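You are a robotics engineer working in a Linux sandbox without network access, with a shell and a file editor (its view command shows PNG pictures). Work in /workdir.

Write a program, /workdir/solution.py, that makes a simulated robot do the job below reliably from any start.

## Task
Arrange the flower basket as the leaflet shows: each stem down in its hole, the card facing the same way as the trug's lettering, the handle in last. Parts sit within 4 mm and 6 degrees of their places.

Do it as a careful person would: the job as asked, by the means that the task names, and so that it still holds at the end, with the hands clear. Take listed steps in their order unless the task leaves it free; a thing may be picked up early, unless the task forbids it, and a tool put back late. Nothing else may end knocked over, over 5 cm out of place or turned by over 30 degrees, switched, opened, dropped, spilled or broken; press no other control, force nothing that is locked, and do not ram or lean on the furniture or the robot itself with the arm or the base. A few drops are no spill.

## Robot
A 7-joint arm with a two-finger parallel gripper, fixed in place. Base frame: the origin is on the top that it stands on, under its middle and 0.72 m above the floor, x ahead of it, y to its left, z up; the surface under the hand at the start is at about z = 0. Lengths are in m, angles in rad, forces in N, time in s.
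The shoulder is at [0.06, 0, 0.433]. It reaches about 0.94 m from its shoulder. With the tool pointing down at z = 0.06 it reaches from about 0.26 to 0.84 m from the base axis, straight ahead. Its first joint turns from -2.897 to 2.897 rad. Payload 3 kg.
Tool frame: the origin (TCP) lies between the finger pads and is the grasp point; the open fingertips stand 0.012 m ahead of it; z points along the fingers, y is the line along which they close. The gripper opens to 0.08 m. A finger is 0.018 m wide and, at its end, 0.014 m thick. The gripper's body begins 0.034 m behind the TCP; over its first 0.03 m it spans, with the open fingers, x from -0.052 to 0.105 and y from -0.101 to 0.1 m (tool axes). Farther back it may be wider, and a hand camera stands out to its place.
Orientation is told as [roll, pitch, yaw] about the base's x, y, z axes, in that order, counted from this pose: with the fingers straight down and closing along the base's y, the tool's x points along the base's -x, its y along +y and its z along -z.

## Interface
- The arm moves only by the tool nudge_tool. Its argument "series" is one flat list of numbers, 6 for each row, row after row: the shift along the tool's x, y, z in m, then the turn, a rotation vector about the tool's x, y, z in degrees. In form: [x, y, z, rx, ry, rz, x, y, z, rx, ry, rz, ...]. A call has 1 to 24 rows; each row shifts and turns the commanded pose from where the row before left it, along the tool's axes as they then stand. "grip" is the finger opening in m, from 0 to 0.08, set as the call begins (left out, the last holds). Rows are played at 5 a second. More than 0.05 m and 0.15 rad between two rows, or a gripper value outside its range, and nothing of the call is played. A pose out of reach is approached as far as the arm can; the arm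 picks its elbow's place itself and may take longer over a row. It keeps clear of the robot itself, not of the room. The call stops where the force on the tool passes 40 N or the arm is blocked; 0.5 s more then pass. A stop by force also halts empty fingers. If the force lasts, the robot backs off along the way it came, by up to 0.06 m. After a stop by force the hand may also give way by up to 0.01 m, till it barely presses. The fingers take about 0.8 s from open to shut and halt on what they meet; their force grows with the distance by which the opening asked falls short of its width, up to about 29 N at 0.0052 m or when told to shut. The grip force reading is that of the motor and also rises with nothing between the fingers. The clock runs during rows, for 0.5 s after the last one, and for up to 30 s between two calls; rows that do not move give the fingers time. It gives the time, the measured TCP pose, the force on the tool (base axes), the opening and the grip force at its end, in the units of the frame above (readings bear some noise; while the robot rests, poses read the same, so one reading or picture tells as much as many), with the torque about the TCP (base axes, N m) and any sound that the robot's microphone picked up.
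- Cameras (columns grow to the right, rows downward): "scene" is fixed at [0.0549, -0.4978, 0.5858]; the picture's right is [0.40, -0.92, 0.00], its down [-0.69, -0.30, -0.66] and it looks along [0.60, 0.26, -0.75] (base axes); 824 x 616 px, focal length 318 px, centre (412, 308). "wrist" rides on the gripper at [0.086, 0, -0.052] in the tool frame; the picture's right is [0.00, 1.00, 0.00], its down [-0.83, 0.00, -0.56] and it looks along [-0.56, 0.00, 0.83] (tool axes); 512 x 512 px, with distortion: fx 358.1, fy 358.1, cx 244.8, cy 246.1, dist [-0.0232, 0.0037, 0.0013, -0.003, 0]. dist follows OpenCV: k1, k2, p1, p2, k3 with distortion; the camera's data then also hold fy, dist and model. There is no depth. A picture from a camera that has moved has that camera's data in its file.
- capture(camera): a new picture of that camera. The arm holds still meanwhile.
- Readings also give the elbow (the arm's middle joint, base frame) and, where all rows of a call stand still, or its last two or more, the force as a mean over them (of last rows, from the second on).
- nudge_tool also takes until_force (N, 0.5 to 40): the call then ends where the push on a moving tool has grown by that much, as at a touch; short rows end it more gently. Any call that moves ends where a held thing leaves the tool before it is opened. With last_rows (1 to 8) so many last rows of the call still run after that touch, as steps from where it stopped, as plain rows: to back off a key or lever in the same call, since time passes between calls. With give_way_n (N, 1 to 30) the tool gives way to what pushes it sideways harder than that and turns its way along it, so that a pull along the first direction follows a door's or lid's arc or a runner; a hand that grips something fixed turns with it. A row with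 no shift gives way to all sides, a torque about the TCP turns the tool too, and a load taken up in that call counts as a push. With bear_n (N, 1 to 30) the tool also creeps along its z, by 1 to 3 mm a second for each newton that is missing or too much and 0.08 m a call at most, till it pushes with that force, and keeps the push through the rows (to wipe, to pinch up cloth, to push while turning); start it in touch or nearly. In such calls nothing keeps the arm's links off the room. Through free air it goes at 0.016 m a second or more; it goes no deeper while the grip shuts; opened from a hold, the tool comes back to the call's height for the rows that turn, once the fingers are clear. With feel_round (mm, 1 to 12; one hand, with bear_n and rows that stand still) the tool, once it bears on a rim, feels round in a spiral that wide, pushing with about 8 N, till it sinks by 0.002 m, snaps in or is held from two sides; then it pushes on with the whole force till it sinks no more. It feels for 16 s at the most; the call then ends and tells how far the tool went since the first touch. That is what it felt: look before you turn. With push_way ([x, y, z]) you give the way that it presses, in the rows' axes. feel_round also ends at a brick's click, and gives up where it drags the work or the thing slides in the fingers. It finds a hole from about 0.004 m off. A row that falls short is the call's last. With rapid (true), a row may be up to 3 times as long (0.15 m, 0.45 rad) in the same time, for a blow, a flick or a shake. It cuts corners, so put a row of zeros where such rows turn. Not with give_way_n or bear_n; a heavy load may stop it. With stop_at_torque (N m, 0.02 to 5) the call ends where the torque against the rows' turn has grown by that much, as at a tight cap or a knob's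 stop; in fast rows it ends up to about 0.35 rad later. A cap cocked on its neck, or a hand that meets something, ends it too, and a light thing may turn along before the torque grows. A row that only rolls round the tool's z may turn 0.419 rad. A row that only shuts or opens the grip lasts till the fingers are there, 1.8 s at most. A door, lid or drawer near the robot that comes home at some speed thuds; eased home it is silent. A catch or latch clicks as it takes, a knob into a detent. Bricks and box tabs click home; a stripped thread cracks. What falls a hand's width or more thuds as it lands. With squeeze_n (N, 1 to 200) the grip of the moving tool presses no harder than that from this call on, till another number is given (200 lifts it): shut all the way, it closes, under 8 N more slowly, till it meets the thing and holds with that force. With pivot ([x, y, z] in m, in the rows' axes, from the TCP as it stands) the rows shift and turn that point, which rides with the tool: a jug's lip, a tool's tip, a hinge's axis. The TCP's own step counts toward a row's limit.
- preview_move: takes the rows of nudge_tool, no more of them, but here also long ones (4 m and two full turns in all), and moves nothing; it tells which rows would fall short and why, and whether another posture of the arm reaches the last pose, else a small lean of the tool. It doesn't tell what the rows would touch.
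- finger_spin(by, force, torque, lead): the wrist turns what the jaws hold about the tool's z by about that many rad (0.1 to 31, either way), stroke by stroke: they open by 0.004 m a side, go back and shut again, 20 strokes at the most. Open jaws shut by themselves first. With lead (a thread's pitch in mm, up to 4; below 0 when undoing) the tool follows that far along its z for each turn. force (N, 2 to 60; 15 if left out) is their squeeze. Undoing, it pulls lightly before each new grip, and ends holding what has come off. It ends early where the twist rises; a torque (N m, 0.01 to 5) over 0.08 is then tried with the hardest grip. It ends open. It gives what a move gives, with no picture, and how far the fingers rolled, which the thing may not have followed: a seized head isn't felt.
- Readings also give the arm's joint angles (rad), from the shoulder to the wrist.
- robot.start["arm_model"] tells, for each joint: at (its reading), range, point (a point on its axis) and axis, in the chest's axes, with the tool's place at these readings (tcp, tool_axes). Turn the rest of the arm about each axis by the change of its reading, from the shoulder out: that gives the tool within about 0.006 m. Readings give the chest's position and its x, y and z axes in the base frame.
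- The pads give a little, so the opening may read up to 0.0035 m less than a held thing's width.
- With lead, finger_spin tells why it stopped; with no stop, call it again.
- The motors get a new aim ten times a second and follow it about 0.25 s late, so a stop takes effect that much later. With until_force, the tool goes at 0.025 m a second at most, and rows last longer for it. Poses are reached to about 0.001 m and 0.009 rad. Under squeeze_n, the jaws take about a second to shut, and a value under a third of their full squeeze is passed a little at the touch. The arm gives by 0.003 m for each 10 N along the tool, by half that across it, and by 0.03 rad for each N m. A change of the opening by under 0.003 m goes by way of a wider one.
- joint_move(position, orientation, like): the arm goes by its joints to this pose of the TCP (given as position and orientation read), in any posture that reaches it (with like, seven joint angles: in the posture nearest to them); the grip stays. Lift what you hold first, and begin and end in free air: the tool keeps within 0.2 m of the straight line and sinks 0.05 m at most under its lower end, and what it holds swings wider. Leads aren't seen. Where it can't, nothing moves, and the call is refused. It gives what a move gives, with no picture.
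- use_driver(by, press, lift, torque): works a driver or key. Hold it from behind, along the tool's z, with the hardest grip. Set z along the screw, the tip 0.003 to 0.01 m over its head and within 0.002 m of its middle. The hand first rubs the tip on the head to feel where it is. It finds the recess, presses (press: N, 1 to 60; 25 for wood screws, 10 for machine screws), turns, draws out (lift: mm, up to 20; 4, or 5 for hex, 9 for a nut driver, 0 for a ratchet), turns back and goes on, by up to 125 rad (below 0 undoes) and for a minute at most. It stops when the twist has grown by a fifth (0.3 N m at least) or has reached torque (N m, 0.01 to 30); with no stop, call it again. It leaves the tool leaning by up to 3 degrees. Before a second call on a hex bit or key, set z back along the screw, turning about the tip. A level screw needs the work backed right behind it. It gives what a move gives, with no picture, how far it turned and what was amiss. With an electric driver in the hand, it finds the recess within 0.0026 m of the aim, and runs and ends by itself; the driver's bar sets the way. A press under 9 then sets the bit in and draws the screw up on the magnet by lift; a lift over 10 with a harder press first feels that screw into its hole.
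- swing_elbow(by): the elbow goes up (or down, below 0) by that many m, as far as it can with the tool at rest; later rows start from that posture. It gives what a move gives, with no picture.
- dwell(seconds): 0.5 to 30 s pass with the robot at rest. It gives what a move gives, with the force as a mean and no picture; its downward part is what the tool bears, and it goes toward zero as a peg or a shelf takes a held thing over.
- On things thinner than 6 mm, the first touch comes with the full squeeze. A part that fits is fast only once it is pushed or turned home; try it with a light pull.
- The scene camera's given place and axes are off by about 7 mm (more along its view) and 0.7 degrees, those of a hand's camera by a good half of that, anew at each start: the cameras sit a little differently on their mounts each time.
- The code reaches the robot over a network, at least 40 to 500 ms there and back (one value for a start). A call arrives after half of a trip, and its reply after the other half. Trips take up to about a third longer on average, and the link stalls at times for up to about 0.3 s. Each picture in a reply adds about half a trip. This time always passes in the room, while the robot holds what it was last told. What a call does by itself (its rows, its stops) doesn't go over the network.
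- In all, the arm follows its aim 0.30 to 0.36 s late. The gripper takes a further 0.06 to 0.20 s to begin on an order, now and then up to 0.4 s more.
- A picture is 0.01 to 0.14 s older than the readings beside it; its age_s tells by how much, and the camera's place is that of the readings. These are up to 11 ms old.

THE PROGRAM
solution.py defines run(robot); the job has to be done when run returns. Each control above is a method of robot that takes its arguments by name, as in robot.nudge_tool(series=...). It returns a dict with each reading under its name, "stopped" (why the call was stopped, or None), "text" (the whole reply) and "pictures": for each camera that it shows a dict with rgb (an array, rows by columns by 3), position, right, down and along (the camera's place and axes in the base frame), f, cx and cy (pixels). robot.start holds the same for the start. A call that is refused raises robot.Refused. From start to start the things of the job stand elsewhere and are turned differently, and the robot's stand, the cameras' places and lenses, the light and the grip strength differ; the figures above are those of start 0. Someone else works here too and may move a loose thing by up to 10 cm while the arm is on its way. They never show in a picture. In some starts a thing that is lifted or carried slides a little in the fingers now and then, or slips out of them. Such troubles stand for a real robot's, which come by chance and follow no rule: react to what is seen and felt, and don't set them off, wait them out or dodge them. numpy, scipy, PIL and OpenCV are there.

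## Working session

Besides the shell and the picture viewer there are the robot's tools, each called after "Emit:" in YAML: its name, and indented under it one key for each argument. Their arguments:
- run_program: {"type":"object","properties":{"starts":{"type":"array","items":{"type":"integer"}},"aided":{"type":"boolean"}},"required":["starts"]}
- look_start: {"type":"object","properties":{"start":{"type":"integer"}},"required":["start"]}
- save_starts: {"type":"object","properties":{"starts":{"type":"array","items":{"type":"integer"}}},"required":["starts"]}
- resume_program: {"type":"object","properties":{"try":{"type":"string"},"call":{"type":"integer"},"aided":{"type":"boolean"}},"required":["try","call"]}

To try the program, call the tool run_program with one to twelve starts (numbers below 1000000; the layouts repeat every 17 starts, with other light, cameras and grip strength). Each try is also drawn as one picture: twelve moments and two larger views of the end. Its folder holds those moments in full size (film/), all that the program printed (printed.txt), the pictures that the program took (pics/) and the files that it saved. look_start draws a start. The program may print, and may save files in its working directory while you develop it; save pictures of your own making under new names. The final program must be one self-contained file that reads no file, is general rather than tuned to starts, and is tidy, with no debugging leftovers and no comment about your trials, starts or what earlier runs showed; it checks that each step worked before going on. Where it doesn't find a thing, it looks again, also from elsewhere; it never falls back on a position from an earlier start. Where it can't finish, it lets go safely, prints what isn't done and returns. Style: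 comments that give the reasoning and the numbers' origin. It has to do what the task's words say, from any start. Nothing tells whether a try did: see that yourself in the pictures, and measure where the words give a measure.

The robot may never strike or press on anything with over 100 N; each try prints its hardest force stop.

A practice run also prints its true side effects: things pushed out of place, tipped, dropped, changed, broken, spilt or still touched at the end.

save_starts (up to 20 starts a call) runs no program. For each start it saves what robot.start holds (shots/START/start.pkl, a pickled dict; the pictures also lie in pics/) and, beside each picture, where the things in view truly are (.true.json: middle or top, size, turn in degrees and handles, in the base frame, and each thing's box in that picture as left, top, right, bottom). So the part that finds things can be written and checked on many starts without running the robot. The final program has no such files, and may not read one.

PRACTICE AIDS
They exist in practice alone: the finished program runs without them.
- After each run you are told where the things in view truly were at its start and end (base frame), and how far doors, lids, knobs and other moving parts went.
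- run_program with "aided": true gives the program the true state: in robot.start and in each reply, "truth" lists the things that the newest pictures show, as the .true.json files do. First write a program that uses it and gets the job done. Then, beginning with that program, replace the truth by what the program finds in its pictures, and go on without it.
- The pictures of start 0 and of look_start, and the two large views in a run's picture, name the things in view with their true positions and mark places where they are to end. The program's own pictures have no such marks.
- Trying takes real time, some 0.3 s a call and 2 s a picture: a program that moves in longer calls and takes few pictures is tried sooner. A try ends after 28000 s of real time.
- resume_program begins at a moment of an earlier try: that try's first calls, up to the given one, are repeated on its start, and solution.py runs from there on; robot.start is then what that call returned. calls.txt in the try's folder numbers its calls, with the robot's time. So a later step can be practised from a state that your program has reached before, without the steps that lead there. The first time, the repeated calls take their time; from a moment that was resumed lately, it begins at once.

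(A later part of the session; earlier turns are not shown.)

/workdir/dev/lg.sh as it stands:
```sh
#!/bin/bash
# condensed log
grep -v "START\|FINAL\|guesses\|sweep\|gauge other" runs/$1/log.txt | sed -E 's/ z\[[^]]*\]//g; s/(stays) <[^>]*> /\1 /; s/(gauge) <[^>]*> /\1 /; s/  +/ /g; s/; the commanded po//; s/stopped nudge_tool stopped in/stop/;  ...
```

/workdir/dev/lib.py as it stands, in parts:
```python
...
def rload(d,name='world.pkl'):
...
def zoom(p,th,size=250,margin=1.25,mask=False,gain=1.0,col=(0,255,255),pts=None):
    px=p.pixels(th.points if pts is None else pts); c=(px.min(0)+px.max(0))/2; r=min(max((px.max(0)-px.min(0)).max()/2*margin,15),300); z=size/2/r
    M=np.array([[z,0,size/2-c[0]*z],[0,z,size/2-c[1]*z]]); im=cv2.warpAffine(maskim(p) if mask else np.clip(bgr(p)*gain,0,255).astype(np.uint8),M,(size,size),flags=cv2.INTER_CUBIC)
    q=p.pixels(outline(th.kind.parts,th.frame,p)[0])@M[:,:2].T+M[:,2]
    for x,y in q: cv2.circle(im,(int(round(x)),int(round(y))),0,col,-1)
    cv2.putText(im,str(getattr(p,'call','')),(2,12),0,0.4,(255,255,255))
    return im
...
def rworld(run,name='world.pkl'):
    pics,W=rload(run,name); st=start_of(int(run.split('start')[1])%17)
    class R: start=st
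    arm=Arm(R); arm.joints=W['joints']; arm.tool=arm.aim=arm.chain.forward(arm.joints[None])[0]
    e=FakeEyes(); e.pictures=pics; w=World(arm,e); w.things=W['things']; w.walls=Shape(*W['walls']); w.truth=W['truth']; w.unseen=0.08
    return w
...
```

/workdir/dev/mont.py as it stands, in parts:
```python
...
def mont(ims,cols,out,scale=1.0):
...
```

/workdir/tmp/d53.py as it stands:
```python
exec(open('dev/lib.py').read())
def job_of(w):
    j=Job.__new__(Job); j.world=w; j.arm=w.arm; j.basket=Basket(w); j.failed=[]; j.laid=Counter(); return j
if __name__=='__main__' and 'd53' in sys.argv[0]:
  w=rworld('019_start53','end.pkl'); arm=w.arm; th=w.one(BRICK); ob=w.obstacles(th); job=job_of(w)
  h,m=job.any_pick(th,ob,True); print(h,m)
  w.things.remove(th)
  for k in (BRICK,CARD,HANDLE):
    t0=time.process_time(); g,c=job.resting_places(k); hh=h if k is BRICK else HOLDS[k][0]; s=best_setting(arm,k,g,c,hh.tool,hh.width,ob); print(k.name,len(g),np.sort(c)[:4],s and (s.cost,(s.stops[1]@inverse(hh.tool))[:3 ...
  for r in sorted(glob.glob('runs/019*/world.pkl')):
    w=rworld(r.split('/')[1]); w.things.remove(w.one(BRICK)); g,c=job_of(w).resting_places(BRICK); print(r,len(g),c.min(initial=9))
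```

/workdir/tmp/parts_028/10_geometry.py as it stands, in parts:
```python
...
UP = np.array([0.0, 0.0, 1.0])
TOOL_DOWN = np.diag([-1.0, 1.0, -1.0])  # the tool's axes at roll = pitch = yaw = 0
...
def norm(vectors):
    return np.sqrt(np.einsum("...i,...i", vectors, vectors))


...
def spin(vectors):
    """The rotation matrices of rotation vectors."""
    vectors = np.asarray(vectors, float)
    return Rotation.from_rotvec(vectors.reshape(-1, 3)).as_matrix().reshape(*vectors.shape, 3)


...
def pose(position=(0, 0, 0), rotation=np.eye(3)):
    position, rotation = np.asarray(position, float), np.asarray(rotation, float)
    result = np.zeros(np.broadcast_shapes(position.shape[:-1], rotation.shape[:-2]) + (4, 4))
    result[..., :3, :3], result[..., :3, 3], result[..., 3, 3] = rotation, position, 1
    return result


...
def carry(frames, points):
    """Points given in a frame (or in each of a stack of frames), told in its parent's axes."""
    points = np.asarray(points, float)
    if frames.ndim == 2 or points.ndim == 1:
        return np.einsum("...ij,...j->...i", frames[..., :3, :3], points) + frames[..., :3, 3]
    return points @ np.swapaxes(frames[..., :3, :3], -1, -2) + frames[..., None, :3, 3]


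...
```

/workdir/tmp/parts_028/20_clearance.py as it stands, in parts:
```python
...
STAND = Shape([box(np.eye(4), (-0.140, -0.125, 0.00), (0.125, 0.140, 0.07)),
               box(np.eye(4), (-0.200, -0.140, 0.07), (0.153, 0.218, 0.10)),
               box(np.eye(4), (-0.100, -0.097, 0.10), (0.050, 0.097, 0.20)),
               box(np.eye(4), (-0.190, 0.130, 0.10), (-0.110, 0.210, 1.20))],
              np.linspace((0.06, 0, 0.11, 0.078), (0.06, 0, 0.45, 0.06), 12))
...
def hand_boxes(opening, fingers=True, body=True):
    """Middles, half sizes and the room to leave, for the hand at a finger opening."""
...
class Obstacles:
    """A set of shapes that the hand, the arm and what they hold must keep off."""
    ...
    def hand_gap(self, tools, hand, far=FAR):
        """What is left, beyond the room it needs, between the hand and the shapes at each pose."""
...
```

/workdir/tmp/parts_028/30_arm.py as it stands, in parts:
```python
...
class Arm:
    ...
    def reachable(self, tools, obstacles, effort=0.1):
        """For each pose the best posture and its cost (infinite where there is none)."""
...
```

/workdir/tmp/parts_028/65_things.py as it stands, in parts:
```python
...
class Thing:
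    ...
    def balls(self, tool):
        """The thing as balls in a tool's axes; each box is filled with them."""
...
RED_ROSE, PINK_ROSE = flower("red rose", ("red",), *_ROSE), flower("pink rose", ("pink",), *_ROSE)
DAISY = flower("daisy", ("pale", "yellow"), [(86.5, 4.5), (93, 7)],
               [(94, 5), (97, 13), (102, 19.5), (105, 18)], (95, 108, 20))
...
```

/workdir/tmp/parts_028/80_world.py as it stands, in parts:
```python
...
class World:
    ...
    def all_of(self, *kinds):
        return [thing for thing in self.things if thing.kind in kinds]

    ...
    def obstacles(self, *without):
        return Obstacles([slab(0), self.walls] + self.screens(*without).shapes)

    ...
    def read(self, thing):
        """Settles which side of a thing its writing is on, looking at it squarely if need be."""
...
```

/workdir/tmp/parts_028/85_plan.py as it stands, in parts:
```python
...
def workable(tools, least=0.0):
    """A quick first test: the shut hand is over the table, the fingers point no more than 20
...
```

```bash
cd /workdir && export OMP_NUM_THREADS=1 && cat > tmp/p4.py <<'E'
exec(open('dev/lib.py').read())
pics,W=rload('028_start86','end.pkl'); w=rworld('028_start86')
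th=min(w.all_of(DAISY),key=lambda t:norm(t.middle)); print(th.frame)
ims=[zoom(p,th,450,2.0,gain=1.3) for p in pics if p.call in (77,83,86,88,112,117,120,125)]
mont(ims,4,'tmp/a.png')
E
python3 -W ignore tmp/p4.py; grep -n "RACK\b" parts/65_things.py | head; sed -n '/^RAIL/,/^BOARD/p' parts/65_things.py | head -40
```

```text
[[-0.0782  0.642  -0.7627  0.2452]
 [-0.0727 -0.7667 -0.6379  0.147 ]
 [-0.9943  0.0055  0.1066  0.0097]
 [ 0.      0.      0.      1.    ]]
132:RACK, BOARD = (Kind(name, [Part("wood", corners(*BOARD_SPAN), 0.008)], Shape(solid(BOARD_SPAN, *on_it)),
RAILS = [((-half, y - 0.012, 0), (half, y + 0.012, 0.034))
         for half, y in ((0.117, -0.06), (0.117, 0.01), (0.062, 0.075))]
BLOCKS = [((x - 0.013, y - 0.013, 0), (x + 0.013, y + 0.013, 0.036))
          for x, y in ((-0.113, 0.07), (0.113, 0.07), (0, 0.023))]
RACK, BOARD = (Kind(name, [Part("wood", corners(*BOARD_SPAN), 0.008)], Shape(solid(BOARD_SPAN, *on_it)),
                    [("wood", rim(0.135, 0.09, 0.008), rim(0.165, 0.12, 0.008))],
                    (("wood", "green"), (0, 0, 0.008), None), yaws(6, 180))
               for name, on_it in (("flower board", RAILS), ("handle board", BLOCKS)))

# The leaflet: origin under the middle of its front foot, y toward the wall. It leans back.
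LEAFLET_LEAN, LEAFLET_HALF, LEAFLET_HEIGHT, LEAFLET_DEPTH = 0.468, 0.21, 0.297, 0.193
SHEET, _ALONG = pose(rotation=spin((-LEAFLET_LEAN, 0, 0))), np.linspace(-0.2, 0.2, 12)
LEAFLET = Kind(
    "leaflet", [Part("pale", carry(SHEET, lattice((-LEAFLET_HALF, LEAFLET_HALF), 0, (0, LEAFLET_HEIGHT))), 0.008)],
    Shape([box(SHEET, (-LEAFLET_HALF, -0.003, 0), (LEAFLET_HALF, 0.1, LEAFLET_HEIGHT + 0.003))]),
    [("pale", carry(SHEET, lattice(_ALONG, 0, 0.01)), lattice(_ALONG, -0.015, 0)),
     *[("pale", *(carry(SHEET, lattice(side * x, 0, (0.015, 0.035, 0.055, 0.075))) for x in (0.198, 0.235)))
       for side in (-1, 1)]],
    (("pale",), (0, 0.006, 0.012), None), yaws(2))

# The handle: origin between the tips of its legs, x along its bar, z up.
LEG_X, BAR_Z, CANE, WRAP, WRAP_HALF, BEND = 0.113, 0.195, 0.005, 0.0072, 0.035, 0.06
_ANGLES = np.linspace(0, np.pi / 2, 7)
_HALF_ARCH = np.array([(LEG_X, 0, 0.028), (LEG_X, 0, 0.08), *np.column_stack(
    [LEG_X - BEND + BEND * np.cos(_ANGLES), 0 * _ANGLES, BAR_Z - BEND + BEND * np.sin(_ANGLES)]),
    (WRAP_HALF, 0, BAR_Z)])
CANES = [(a * (side, 1, 1), b * (side, 1, 1)) for side in (-1, 1) for a, b in zip(_HALF_ARCH, _HALF_ARCH[1:])]
TIPS = [(np.array((x, 0, 0)), np.array((x, 0, 0.028))) for x in (-LEG_X, LEG_X)]
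_WRAP = (-WRAP_HALF, 0, BAR_Z), (WRAP_HALF, 0, BAR_Z)
HANDLE = Kind(
    "handle", [Part("purple", tube(*_WRAP, WRAP), 0.002)] + [Part("wood", tube(a, b, CANE)) for a, b in CANES],
    Shape(balls=np.concatenate([rod(*_WRAP, WRAP)] + [rod(a, b, CANE + 0.001) for a, b in CANES + TIPS])),
    [("purple", lattice(np.linspace(-0.03, 0.03, 7), 0, BAR_Z),
      np.concatenate([lattice((-0.048, 0.048), 0, BAR_Z), lattice(0, (-0.02, 0.02), BAR_Z)])),
     ("wood", np.array([(a + b) / 2 for a, b in CANES]), lattice((-0.14, 0.14), 0, (0.1, 0.17)))],
    (("purple",), (0, 0, BAR_Z), 0.018), leaning(3), end_on=(1.5, 0, 1.5))

# The card: origin at the tip of its pick, z up, the print on its -y side.
CARD_SPAN = (-0.02, -0.0026, 0.0455), (0.02, 0, 0.074)
CARD = Kind(
```

View /workdir/tmp/a.png

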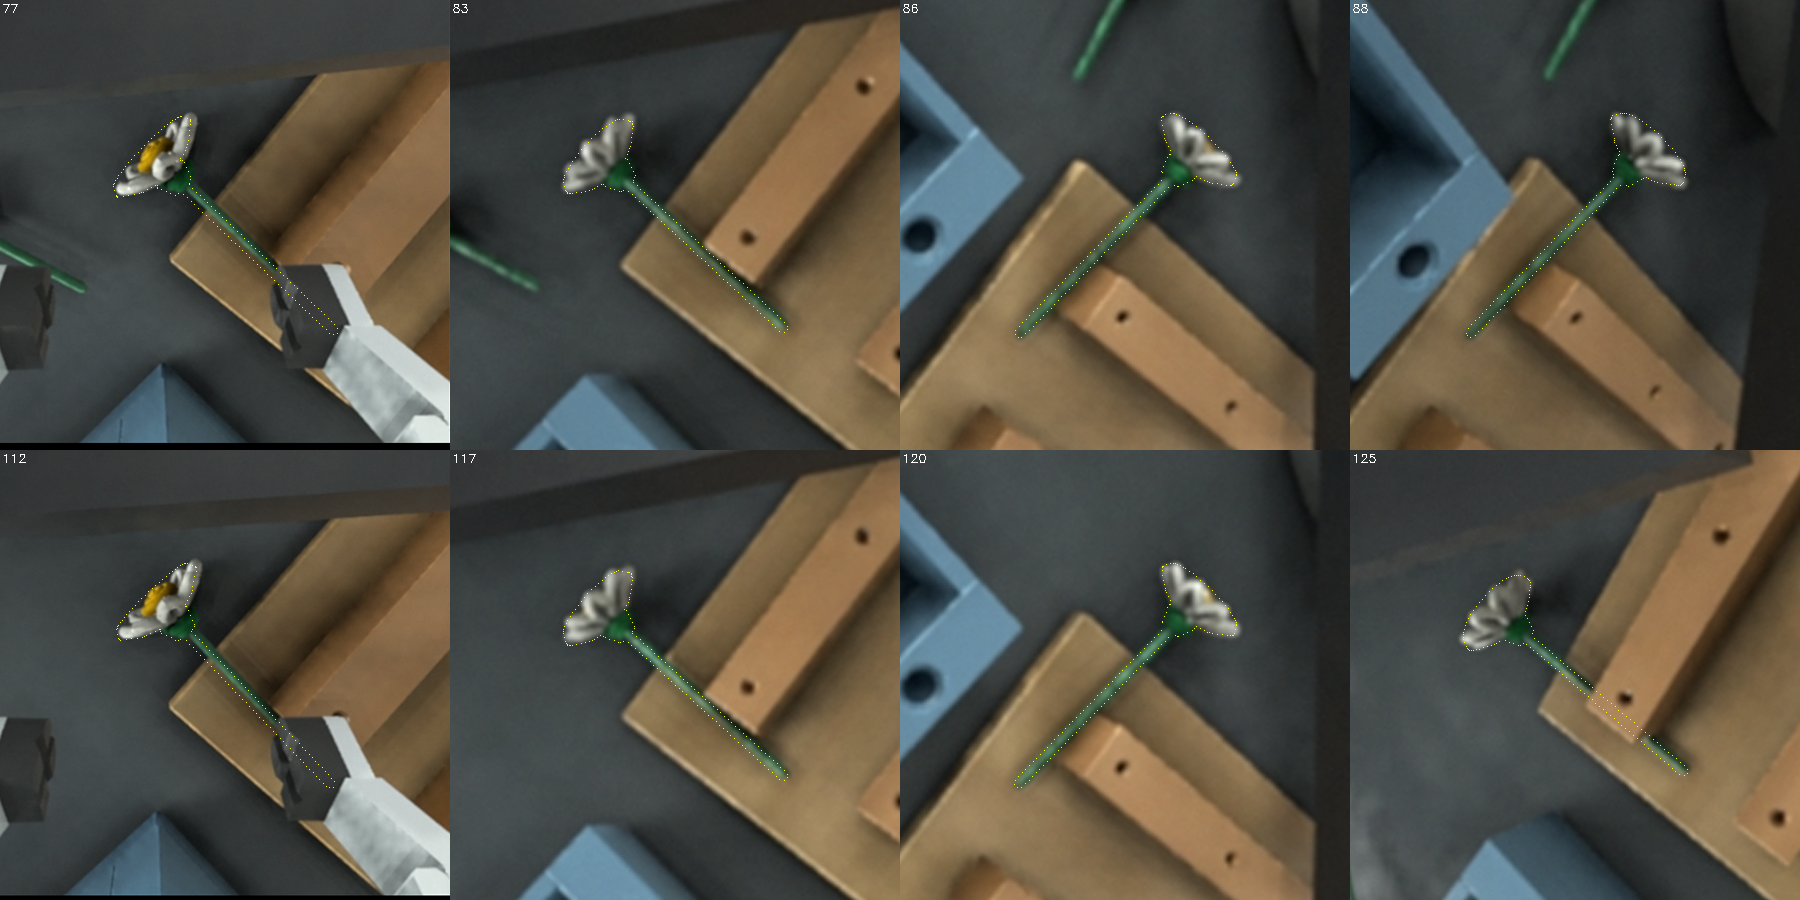

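```bash
cd /workdir && export OMP_NUM_THREADS=1 && cat > tmp/p3.py <<'E'
exec(open('dev/t_map.py').read()); exec(open('tmp/d53.py').read().split('if __name')[0].split('\n',1)[1])
STAND.balls[:]=np.linspace((0.06,0.008,0.11,0.09),(0.06,0.008,0.45,0.07),12)
w=rworld('028_start86'); job=job_of(w); arm=w.arm
th=min(w.all_of(DAISY),key=lambda t:norm(t.middle)); ro=min(w.all_of(RED_ROSE),key=lambda t:norm(t.middle))
print(DAISY.drum)
for ob in (w.obstacles(th),w.obstacles(th,ro)):
  rng=np.random.default_rng(0); N=150000
  yaw=rng.uniform(-0.7,0.7,N); lean=rng.uniform(0.2,1.0,N); roll=rng.uniform(-0.4,0.4,N); dep=rng.uniform(0.0,0.022,N); flip=rng.random(N)<0.2; sx=rng.uniform(-0.01,0.01,N); sy=rng.uniform(-0.01,0.01,N)
  R=spin(yaw[:,None]*UP)@spin(roll[:,None]*(1,0,0))@spin(lean[:,None]*(0,1,0))@TOOL_DOWN@spin(np.pi*flip[:,None]*UP)
  T=pose(carry(th.frame,0.1015*UP),R)@pose(np.column_stack([sx,sy,-dep]))
  g=np.full(N,-1.); k=np.flatnonzero(workable(T)); k=k[Obstacles([STAND]).hand_gap(T[k],hand_boxes(0.056),0.001)>-0.001]; g[k]=ob.hand_gap(T[k],hand_boxes(0.056)); ok=np.flatnonzero(g>0); print(len(ok))
  ok=ok[np.argsort(dep[ok])][:400]; J,c=arm.reachable(T[ok],ob)
  print(np.isfinite(c).sum())
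  for i in list(range(12))+list(np.argsort(-g[ok])[:5]): k=ok[i]; print('yaw%.2f lean%.2f roll%.2f dep%.3f sx%.3f sy%.3f flip%d gap%.4f cost%.2f'%(yaw[k],lean[k],roll[k],dep[k],sx[k],sy[k],flip[k],g[k],c[i]))
E
python3 -W ignore tmp/p3.py
```

```text
[0.095 0.108 0.02 ]
96
96
yaw-0.06 lean0.64 roll-0.10 dep0.011 sx0.008 sy0.010 flip0 gap0.0002 cost0.55
yaw-0.05 lean0.60 roll-0.14 dep0.012 sx0.005 sy0.003 flip0 gap0.0002 cost0.59
yaw-0.16 lean0.57 roll-0.13 dep0.015 sx0.001 sy0.000 flip0 gap0.0013 cost0.72
yaw-0.08 lean0.68 roll-0.14 dep0.015 sx0.008 sy0.003 flip0 gap0.0011 cost0.55
yaw0.01 lean0.64 roll-0.11 dep0.015 sx0.009 sy0.006 flip0 gap0.0005 cost0.58
yaw0.22 lean0.74 roll-0.04 dep0.016 sx0.003 sy0.009 flip0 gap0.0004 cost0.43
yaw-0.14 lean0.64 roll-0.20 dep0.016 sx0.008 sy-0.009 flip0 gap0.0001 cost0.62
yaw-0.08 lean0.65 roll-0.11 dep0.016 sx0.010 sy0.008 flip0 gap0.0015 cost0.58
yaw-0.05 lean0.60 roll-0.20 dep0.017 sx0.007 sy0.002 flip0 gap0.0006 cost0.60
yaw-0.09 lean0.47 roll-0.21 dep0.017 sx0.001 sy-0.000 flip0 gap0.0000 cost0.89
yaw0.04 lean0.59 roll-0.18 dep0.017 sx0.004 sy0.004 flip0 gap0.0004 cost0.58
yaw-0.10 lean0.60 roll-0.18 dep0.017 sx0.006 sy-0.001 flip0 gap0.0021 cost0.61
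yaw-0.03 lean0.56 roll-0.21 dep0.020 sx0.009 sy0.001 flip0 gap0.0050 cost0.68
yaw-0.05 lean0.65 roll-0.17 dep0.018 sx0.009 sy-0.002 flip0 gap0.0034 cost0.59
yaw-0.15 lean0.57 roll-0.23 dep0.021 sx0.006 sy-0.003 flip0 gap0.0033 cost0.66
yaw-0.15 lean0.65 roll-0.07 dep0.021 sx0.009 sy0.004 flip0 gap0.0033 cost0.62
yaw-0.02 lean0.56 roll-0.20 dep0.021 sx0.008 sy0.004 flip0 gap0.0031 cost0.66
96
96
yaw-0.06 lean0.64 roll-0.10 dep0.011 sx0.008 sy0.010 flip0 gap0.0002 cost0.55
yaw-0.05 lean0.60 roll-0.14 dep0.012 sx0.005 sy0.003 flip0 gap0.0002 cost0.59
yaw-0.16 lean0.57 roll-0.13 dep0.015 sx0.001 sy0.000 flip0 gap0.0013 cost0.72
yaw-0.08 lean0.68 roll-0.14 dep0.015 sx0.008 sy0.003 flip0 gap0.0011 cost0.55
yaw0.01 lean0.64 roll-0.11 dep0.015 sx0.009 sy0.006 flip0 gap0.0005 cost0.58
yaw0.22 lean0.74 roll-0.04 dep0.016 sx0.003 sy0.009 flip0 gap0.0004 cost0.43
yaw-0.14 lean0.64 roll-0.20 dep0.016 sx0.008 sy-0.009 flip0 gap0.0001 cost0.62
yaw-0.08 lean0.65 roll-0.11 dep0.016 sx0.010 sy0.008 flip0 gap0.0015 cost0.58
yaw-0.05 lean0.60 roll-0.20 dep0.017 sx0.007 sy0.002 flip0 gap0.0006 cost0.60
yaw-0.09 lean0.47 roll-0.21 dep0.017 sx0.001 sy-0.000 flip0 gap0.0000 cost0.89
yaw0.04 lean0.59 roll-0.18 dep0.017 sx0.004 sy0.004 flip0 gap0.0004 cost0.58
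yaw-0.10 lean0.60 roll-0.18 dep0.017 sx0.006 sy-0.001 flip0 gap0.0021 cost0.61
yaw-0.03 lean0.56 roll-0.21 dep0.020 sx0.009 sy0.001 flip0 gap0.0050 cost0.68
yaw-0.05 lean0.65 roll-0.17 dep0.018 sx0.009 sy-0.002 flip0 gap0.0034 cost0.59
yaw-0.15 lean0.57 roll-0.23 dep0.021 sx0.006 sy-0.003 flip0 gap0.0033 cost0.66
yaw-0.15 lean0.65 roll-0.07 dep0.021 sx0.009 sy0.004 flip0 gap0.0033 cost0.62
yaw-0.02 lean0.56 roll-0.20 dep0.021 sx0.008 sy0.004 flip0 gap0.0031 cost0.66
```

```bash
cd /workdir && for s in 89 92 93; do echo == $s; dev/lg.sh 028_start$s 185 | grep -v "rows \[\|went \[\|POSTURE\|follow\|big <" | sed -n '/PLAN handle/,$p' | grep -v "present <[^h]\|stays <[^h]" | head -48; done
```

```text
== 89
[567|1187|140] PLAN handle in the trug 0.0927 <handle [ 0.762 -0.317 0.109] err[-0.4 -0.7 -0.1] dtilt0 dyaw0.5> 45/w14/z195/o40
[571|1197|141] stays <handle [ 0.762 -0.317 0.109] err[-0.5 -0.6 -0.1] dtilt0 dyaw0.2> 1 0.513 1 0.000887
[573|1203|141] reached <handle [ 0.762 -0.317 0.109] err[-0.5 -0.6 -0.1] dtilt0 dyaw0.2> [-0. -0. -0.2] [ 0.2 -0.3 -0.6]
[574|1204|141] gripped 0.0134 0.0144
[577|1209|142] REFUSED joint_move it found no way there; nothing moved {'position': array([ 0.605, -0.039, 0.525]), 'orientation': array([0.785, 0. , 2.2 ]), 'like': array([ 0.143, 0.41
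[580|1218|150] gauge rigid 0.581 0.581
[580|1218|150] gauge <handle [ 0.603 -0.041 0.21 ] err[-0.5 -0.5 -0.4] dtilt0 dyaw0.6> [ 0.2 -0.1 2.5] [-0.3 0.5 0. ] 0.0134
[587|1236|151] above <handle [ 0.554 -0.09 0.156] err[-0.5 -1.1 0.1] dtilt0 dyaw0.5>
[589|1242|151] felt <handle [ 0.554 -0.09 0.124] err[-0.4 -1.1 -0.5] dtilt0 dyaw0.5> [0.6 0. ] depth 27.5 of 0.028 [-0.1 -0.3 0. ] False False
[597|1257|153] stays <handle [ 0.549 -0.092 0.123] err[-0.5 -0.5 -0.3] dtilt0 dyaw-0.2> 2 0.731 0.994 0.0119
[597|1257|153] MISHAP the handle is not in its place
[607|1277|156] settle <handle [ 0.761 -0.316 0.109] FALSE? dtilt-2 dyaw-156.2> 2 0.053 0.0161 [-0.27 0.02 0.03]
[612|1285|157] settle <handle [ 0.567 -0.068 0.126] err[17.4 24. 2.8] dtilt18 dyaw2.0> 2 0.623 0.46 [-0.01 0.28 0.05 0.22]
[616|1292|158] settle <handle [ 0.55 -0.092 0.123] err[-0.1 0.2 -0.1] dtilt-0 dyaw0.3> 2 0.5 0.697 [ 0.16 -0.14 -0.11 0.79 0.79]
[616|1292|158] present <handle [ 0.55 -0.092 0.123] err[-0.1 0.2 -0.1] dtilt-0 dyaw0.3> 7 7 1
[632|1322|164] stays <handle [ 0.549 -0.092 0.123] err[-0.7 -0.4 -0.2] dtilt0 dyaw-0.0> 2 0.736 0.994 0.00275
[633|1326|164] cpu 164
== 92
[596|1333|148] PLAN handle in the trug 0.768 <handle [ 0.397 -0.191 0.109] err[22.5 10.6 0. ] dtilt-2 dyaw-0.8> 45/w14/z195/o40
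[600|1342|148] stays <handle [ 0.395 -0.19 0.109] err[19.8 11.7 0. ] dtilt-0 dyaw-1.9> 1 0.0368 1 0.0071
[600|1342|148] MISHAP the handle is no longer where it was
[605|1350|149] stays <handle board [ 0.329 -0.175 0.018] err[20.4 12.2 -0. ] dtilt0 dyaw-0.9> 2 0 1 3.15e-06
[609|1358|151] settle <handle [ 0.375 -0.202 0.109] err[-0.4 0.1 -0. ] dtilt-0 dyaw0.5> 2 0.943 0.679 [ 0.52 0.52 -0.05 0.87 0.87]
[609|1358|151] present <handle [ 0.375 -0.202 0.109] err[-0.4 0.1 -0. ] dtilt-0 dyaw0.5> 14 7 1
[609|1358|152] PLAN handle in the trug 0.305 <handle [ 0.375 -0.202 0.109] err[-0.4 0.1 -0. ] dtilt-0 dyaw0.5> 45/w14/z195/o40
[613|1370|152] stays <handle [ 0.375 -0.202 0.109] err[-0.1 0.1 0.1] dtilt-0 dyaw0.3> 1 0.543 1 0.000881
[615|1376|152] reached <handle [ 0.375 -0.202 0.109] err[-0.1 0.1 0.1] dtilt-0 dyaw0.3> [ 0.2 -0. -0.3] [-0.3 0. 0.5]
[616|1377|152] gripped 0.0129 0.0144
[622|1390|158] gauge rigid 0.332 0.409
[622|1390|158] gauge <handle [0.361 0.153 0.207] err[-7.3 2.7 -0.5] dtilt5 dyaw-0.2> [0.3 0.2 0.2] [ 4.7 0.6 -0. ] 0.0129
[629|1405|159] above <handle [0.392 0.151 0.155] err[-7.4 3.6 -1.1] dtilt-5 dyaw-0.8>
[630|1408|159] stop row 9: touchs [0.4, 0.0, 0.9]
[630|1408|159] felt <handle [0.392 0.15 0.15 ] err[-7.1 3.3 -1. ] dtilt-5 dyaw-0.7> [ 1.7 -0.6] depth 0.977 of 0.028 [0.4 0. 0.9] False True
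[636|1416|159] above <handle [0.391 0.149 0.154] err[-7.4 2.7 -0.2] dtilt-4 dyaw-0.8>
[637|1418|159] stop row 7: touchs [0.6, 0.4, 0.1]
[637|1418|159] felt <handle [0.391 0.149 0.151] err[-6.8 2.9 -1. ] dtilt-4 dyaw-0.7> [-0.5 0.6] depth -0.0206 of 0.028 [0.6 0.4 0.1] False True
[643|1425|159] above <handle [0.392 0.152 0.155] err[-7. 2.5 -1.1] dtilt-5 dyaw-0.8>
[644|1428|159] stop row 8: touchs [-0.5, 0.3, -0.2]
[644|1428|159] felt <handle [0.392 0.152 0.15 ] err[-7.5 2.1 -0.7] dtilt-5 dyaw-0.7> [3.2 0.2] depth 0.68 of 0.028 [-0.5 0.3 -0.2] False True
[650|1435|159] above <handle [0.39 0.151 0.154] err[-7. 2.4 -0.7] dtilt-5 dyaw-0.2>
[651|1437|159] stop row 7: touchs [0.0, 0.2, 1.1]
[651|1437|159] felt <handle [0.39 0.152 0.151] err[-6.6 2.9 -0.4] dtilt-5 dyaw-0.1> [2.5 1.5] depth 0.383 of 0.028 [0. 0.2 1.1] False True
[657|1445|159] above <handle [0.39 0.144 0.154] err[-7.3 2.4 -1. ] dtilt-4 dyaw-0.1>
[658|1448|159] stop row 9: touchs [-0.9, -1.2, 0.8]
[658|1448|159] felt <handle [0.391 0.145 0.15 ] err[-7.5 2.2 -0.7] dtilt-4 dyaw0.0> [-3.8 0.2] depth 0.679 of 0.028 [-0.9 -1.2 0.8] False True
[664|1456|159] above <handle [0.392 0.156 0.154] err[-7.6 2.4 -1.2] dtilt-4 dyaw-0.6>
[665|1458|159] stop row 8: touchs [-0.6, -0.4, 0.7]
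[665|1458|159] felt <handle [0.393 0.156 0.15 ] err[-6.5 2.1 -0.9] dtilt-4 dyaw-0.4> [ 7.4 -0.9] depth 0.882 of 0.028 [-0.6 -0.4 0.7] False True
[687|1499|168] gauge rigid 0.319 0.319
[687|1499|168] gauge <handle [0.394 0.148 0.256] err[-4.4 0.9 -0.3] dtilt-4 dyaw0.9> [ 0.4 0.3 -1.1] [-1.1 -1.2 -0. ] 0.0129
[690|1509|168] above <handle [0.392 0.15 0.156] err[-4.4 0.6 0.2] dtilt-3 dyaw0.3>
[691|1512|168] stop row 9: touchs [-1.2, 0.5, 0.3]
[691|1512|168] felt <handle [0.391 0.15 0.151] err[-4.3 0.9 -0.1] dtilt-3 dyaw0.3> [-0.2 0.7] depth 0.134 of 0.028 [-1.2 0.5 0.3] False True
[697|1519|168] above <handle [0.391 0.152 0.154] err[-3.9 0.5 -0.2] dtilt-3 dyaw0.3>
[698|1521|168] stop row 6: touchs [0.3, -0.2, -0.2]
[698|1521|168] felt <handle [0.392 0.152 0.151] err[-4. 1. 0.4] dtilt-3 dyaw0.3> [2.4 0.1] depth -0.364 of 0.028 [ 0.3 -0.2 -0.2] False True
[703|1528|168] above <handle [0.391 0.146 0.155] err[-4. 1. -0.2] dtilt-3 dyaw0.3>
[704|1530|168] stop row 7: touchs [-0.1, 0.7, 1.5]
[704|1530|168] felt <handle [0.391 0.146 0.151] err[-4. 1. -0.] dtilt-3 dyaw0.2> [-4. 0.1] depth 0.0351 of 0.028 [-0.1 0.7 1.5] False True
[710|1538|168] above <handle [0.393 0.147 0.153] err[-4.4 1.3 0.1] dtilt-3 dyaw0.9>
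[711|1540|168] stop row 7: touchs [0.0, 0.5, 0.9]
[711|1540|168] felt <handle [0.392 0.148 0.151] err[-4.2 1.6 0.2] dtilt-3 dyaw0.9> [-2.3 -0.4] depth -0.165 of 0.028 [0. 0.5 0.9] False True
[717|1548|168] above <handle [0.393 0.156 0.154] err[-4.9 1.6 0.1] dtilt-3 dyaw0.6>
[718|1550|168] stop row 8: touchs [-0.5, -0.2, 0.6]
[718|1550|168] felt <handle [0.393 0.156 0.151] err[-4.7 1.5 0.2] dtilt-3 dyaw0.6> [ 6.8 -0.6] depth -0.166 of 0.028 [-0.5 -0.2 0.6] False True
[721|1554|168] above <handle [0.39 0.141 0.154] err[-4.2 1.3 0.5] dtilt-3 dyaw0.2>
== 93
[479|1084|115] PLAN handle in the trug 0.714 <handle [ 0.471 -0.094 0.109] err[ 0.1 -0.4 0. ] dtilt0 dyaw0.3> -47/w14/z195/o40
[483|1096|115] stays <handle [ 0.471 -0.093 0.109] err[0.1 0.7 0.2] dtilt0 dyaw-0.2> 1 0.586 1 0.00238
[485|1102|115] reached <handle [ 0.471 -0.093 0.109] err[0.1 0.7 0.2] dtilt0 dyaw-0.2> [-0.1 -0.6 -0.8] [ 0.5 0.3 -0.1]
[486|1104|115] gripped 0.0126 0.0144
[492|1123|124] gauge rigid 0.43 0.43
[492|1123|124] gauge <handle [0.432 0.265 0.213] err[9.2 4. 3.2] dtilt2 dyaw-2.4> [-2.8 0.2 -4.4] [ 3.7 -1. 0.5] 0.0126
[495|1136|125] stop row 5: touchs [-0.3, 0.8, -0.1]
[495|1136|125] felt <handle [0.355 0.257 0.159] err[8.7 3.1 3. ] dtilt-5 dyaw-3.0> [-0.6 -0.7] depth -7.95 of 0.028 [-0.3 0.8 -0.1] False True
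[501|1144|125] above <handle [0.356 0.253 0.162] err[8.7 2.7 2.7] dtilt-5 dyaw-3.0>
[502|1147|125] stop row 9: touchs [-0.6, -0.1, 1.0]
[502|1147|125] felt <handle [0.356 0.251 0.158] err[8.6 2.3 2.5] dtilt-4 dyaw-2.8> [ 5.6 -1.2] depth -6.53 of 0.028 [-0.6 -0.1 1. ] False True
[508|1155|125] above <handle [0.355 0.261 0.161] err[7.6 2.4 2.3] dtilt-4 dyaw-1.9>
[509|1157|125] stop row 7: touchs [-0.5, 0.2, 0.1]
[509|1157|125] felt <handle [0.355 0.263 0.157] err[8. 2.8 3.3] dtilt-3 dyaw-1.9> [-7. 0.1] depth -6.28 of 0.028 [-0.5 0.2 0.1] False True
[515|1166|125] above <handle [0.358 0.254 0.161] err[7.9 1.8 2.5] dtilt-4 dyaw-2.2>
[516|1168|125] stop row 6: touchs [-0.2, -0.2, -0.2]
[516|1168|125] felt <handle [0.358 0.255 0.157] err[8. 2.5 2.4] dtilt-4 dyaw-2.2> [1. 2.3] depth -6.37 of 0.028 [-0.2 -0.2 -0.2] False True
[522|1176|125] above <handle [0.358 0.261 0.16 ] err[7.5 2. 2.2] dtilt-4 dyaw-1.8>
[523|1178|125] stop row 7: touchs [0.2, 0.0, 0.1]
[523|1178|125] felt <handle [0.358 0.261 0.158] err[8.3 2.5 2.7] dtilt-4 dyaw-1.8> [-5. 3.6] depth -6.67 of 0.028 [0.2 0. 0.1] False True
[529|1186|125] above <handle [0.352 0.259 0.161] err[7.9 2.4 2.6] dtilt-4 dyaw-2.3>
[530|1189|125] stop row 8: touchs [0.3, 0.3, -0.7]
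[530|1189|125] felt <handle [0.352 0.26 0.157] err[8.3 2.4 2.4] dtilt-4 dyaw-2.3> [-4.6 -3.3] depth -6.36 of 0.028 [ 0.3 0.3 -0.7] False True
[547|1220|136] gauge rigid 0.386 0.386
[547|1220|136] gauge <handle [0.433 0.258 0.213] err[14. 6.6 5.2] dtilt-4 dyaw-3.7> [-2.5 0.7 -2.3] [ 2.5 2.6 -0.3] 0.0126
[550|1233|137] stop row 5: touchs [-0.4, -0.1, -0.4]
[550|1233|137] felt <handle [0.356 0.257 0.162] err[11.6 3.3 5.1] dtilt-5 dyaw-3.0> [-1. 0.8] depth -11.1 of 0.028 [-0.4 -0.1 -0.4] False True
[565|1261|148] gauge rigid 0.457 0.457
[565|1261|148] gauge <handle [0.392 0.261 0.193] err[11.7 4.6 3. ] dtilt-5 dyaw-3.0> [-1.6 -0.5 0.9] [ 0.3 -0.6 0.1] 0.0126
[568|1273|148] stop row 5: touchs [1.0, 0.3, 0.0]
[568|1273|148] felt <handle [0.354 0.257 0.161] err[11.5 4.9 3.1] dtilt-6 dyaw-3.1> [-0.2 -0.9] depth -10.1 of 0.028 [1. 0.3 0. ] False True
[569|1275|148] MISHAP the handle did not go into its place
[573|1290|156] gauge rigid 0.461 0.625
[573|1290|157] gauge <handle [ 0.485 -0.094 0.195] err[ 0.3 0.3 -0.1] dtilt0 dyaw-0.2> [-4.2 -0.5 5.6] [-5.2 4.4 0.1] 0.0126
[580|1306|157] above <handle [ 0.472 -0.095 0.142] err[ 0.7 0.2 -0.6] dtilt0 dyaw0.2>
[582|1313|157] stop row 12: touch [0.6, 0.8, 0.4]
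[582|1313|157] felt <handle [ 0.471 -0.094 0.109] err[ 0. -0.2 -0.4] dtilt0 dyaw0.2> [-0.5 -0.2] depth 28.4 of 0.028 [0.6 0.8 0.4] False True
[584|1317|157] PLAN handle in the trug 0.874 <handle [ 0.471 -0.094 0.109] err[ 4. -1.2 -0. ] dtilt-3 dyaw0.1> -47/w14/z195/o40
[589|1331|158] stays <handle [ 0.467 -0.093 0.109] err[-0.5 0.1 0. ] dtilt-0 dyaw0.2> 1 0.795 1 0.00923
[589|1331|158] MISHAP the handle is no longer where it was
[594|1340|159] stays <handle board [ 0.403 -0.08 0.018] err[-0.3 0.3 -0. ] dtilt0 dyaw0.3> 2 0.787 1 0.000734
[599|1350|160] settle <handle [ 0.467 -0.093 0.109] err[-0.1 0.1 -0.1] dtilt-0 dyaw0.2> 2 0.938 0.746 [0.64 0.64 0.1 0.93 0.93]
[599|1350|160] present <handle [ 0.467 -0.093 0.109] err[-0.1 0.1 -0.1] dtilt-0 dyaw0.2> 14 7 0.966
[599|1350|161] PLAN handle in the trug 0.972 <handle [ 0.467 -0.093 0.109] err[-0.1 0.1 -0.1] dtilt-0 dyaw0.2> -54/w14/z195/o40
[602|1357|161] stays <handle [ 0.467 -0.093 0.109] err[-0.2 0.2 0.1] dtilt-0 dyaw0.2> 1 0.88 1 0.000386
[604|1363|161] reached <handle [ 0.467 -0.093 0.109] err[-0.2 0.2 0.1] dtilt-0 dyaw0.2> [ 0.6 0.1 -0.2] [0.2 0.2 0.3]
[605|1364|161] gripped 0.0129 0.0144
[611|1382|169] gauge rigid 0.559 0.559
```

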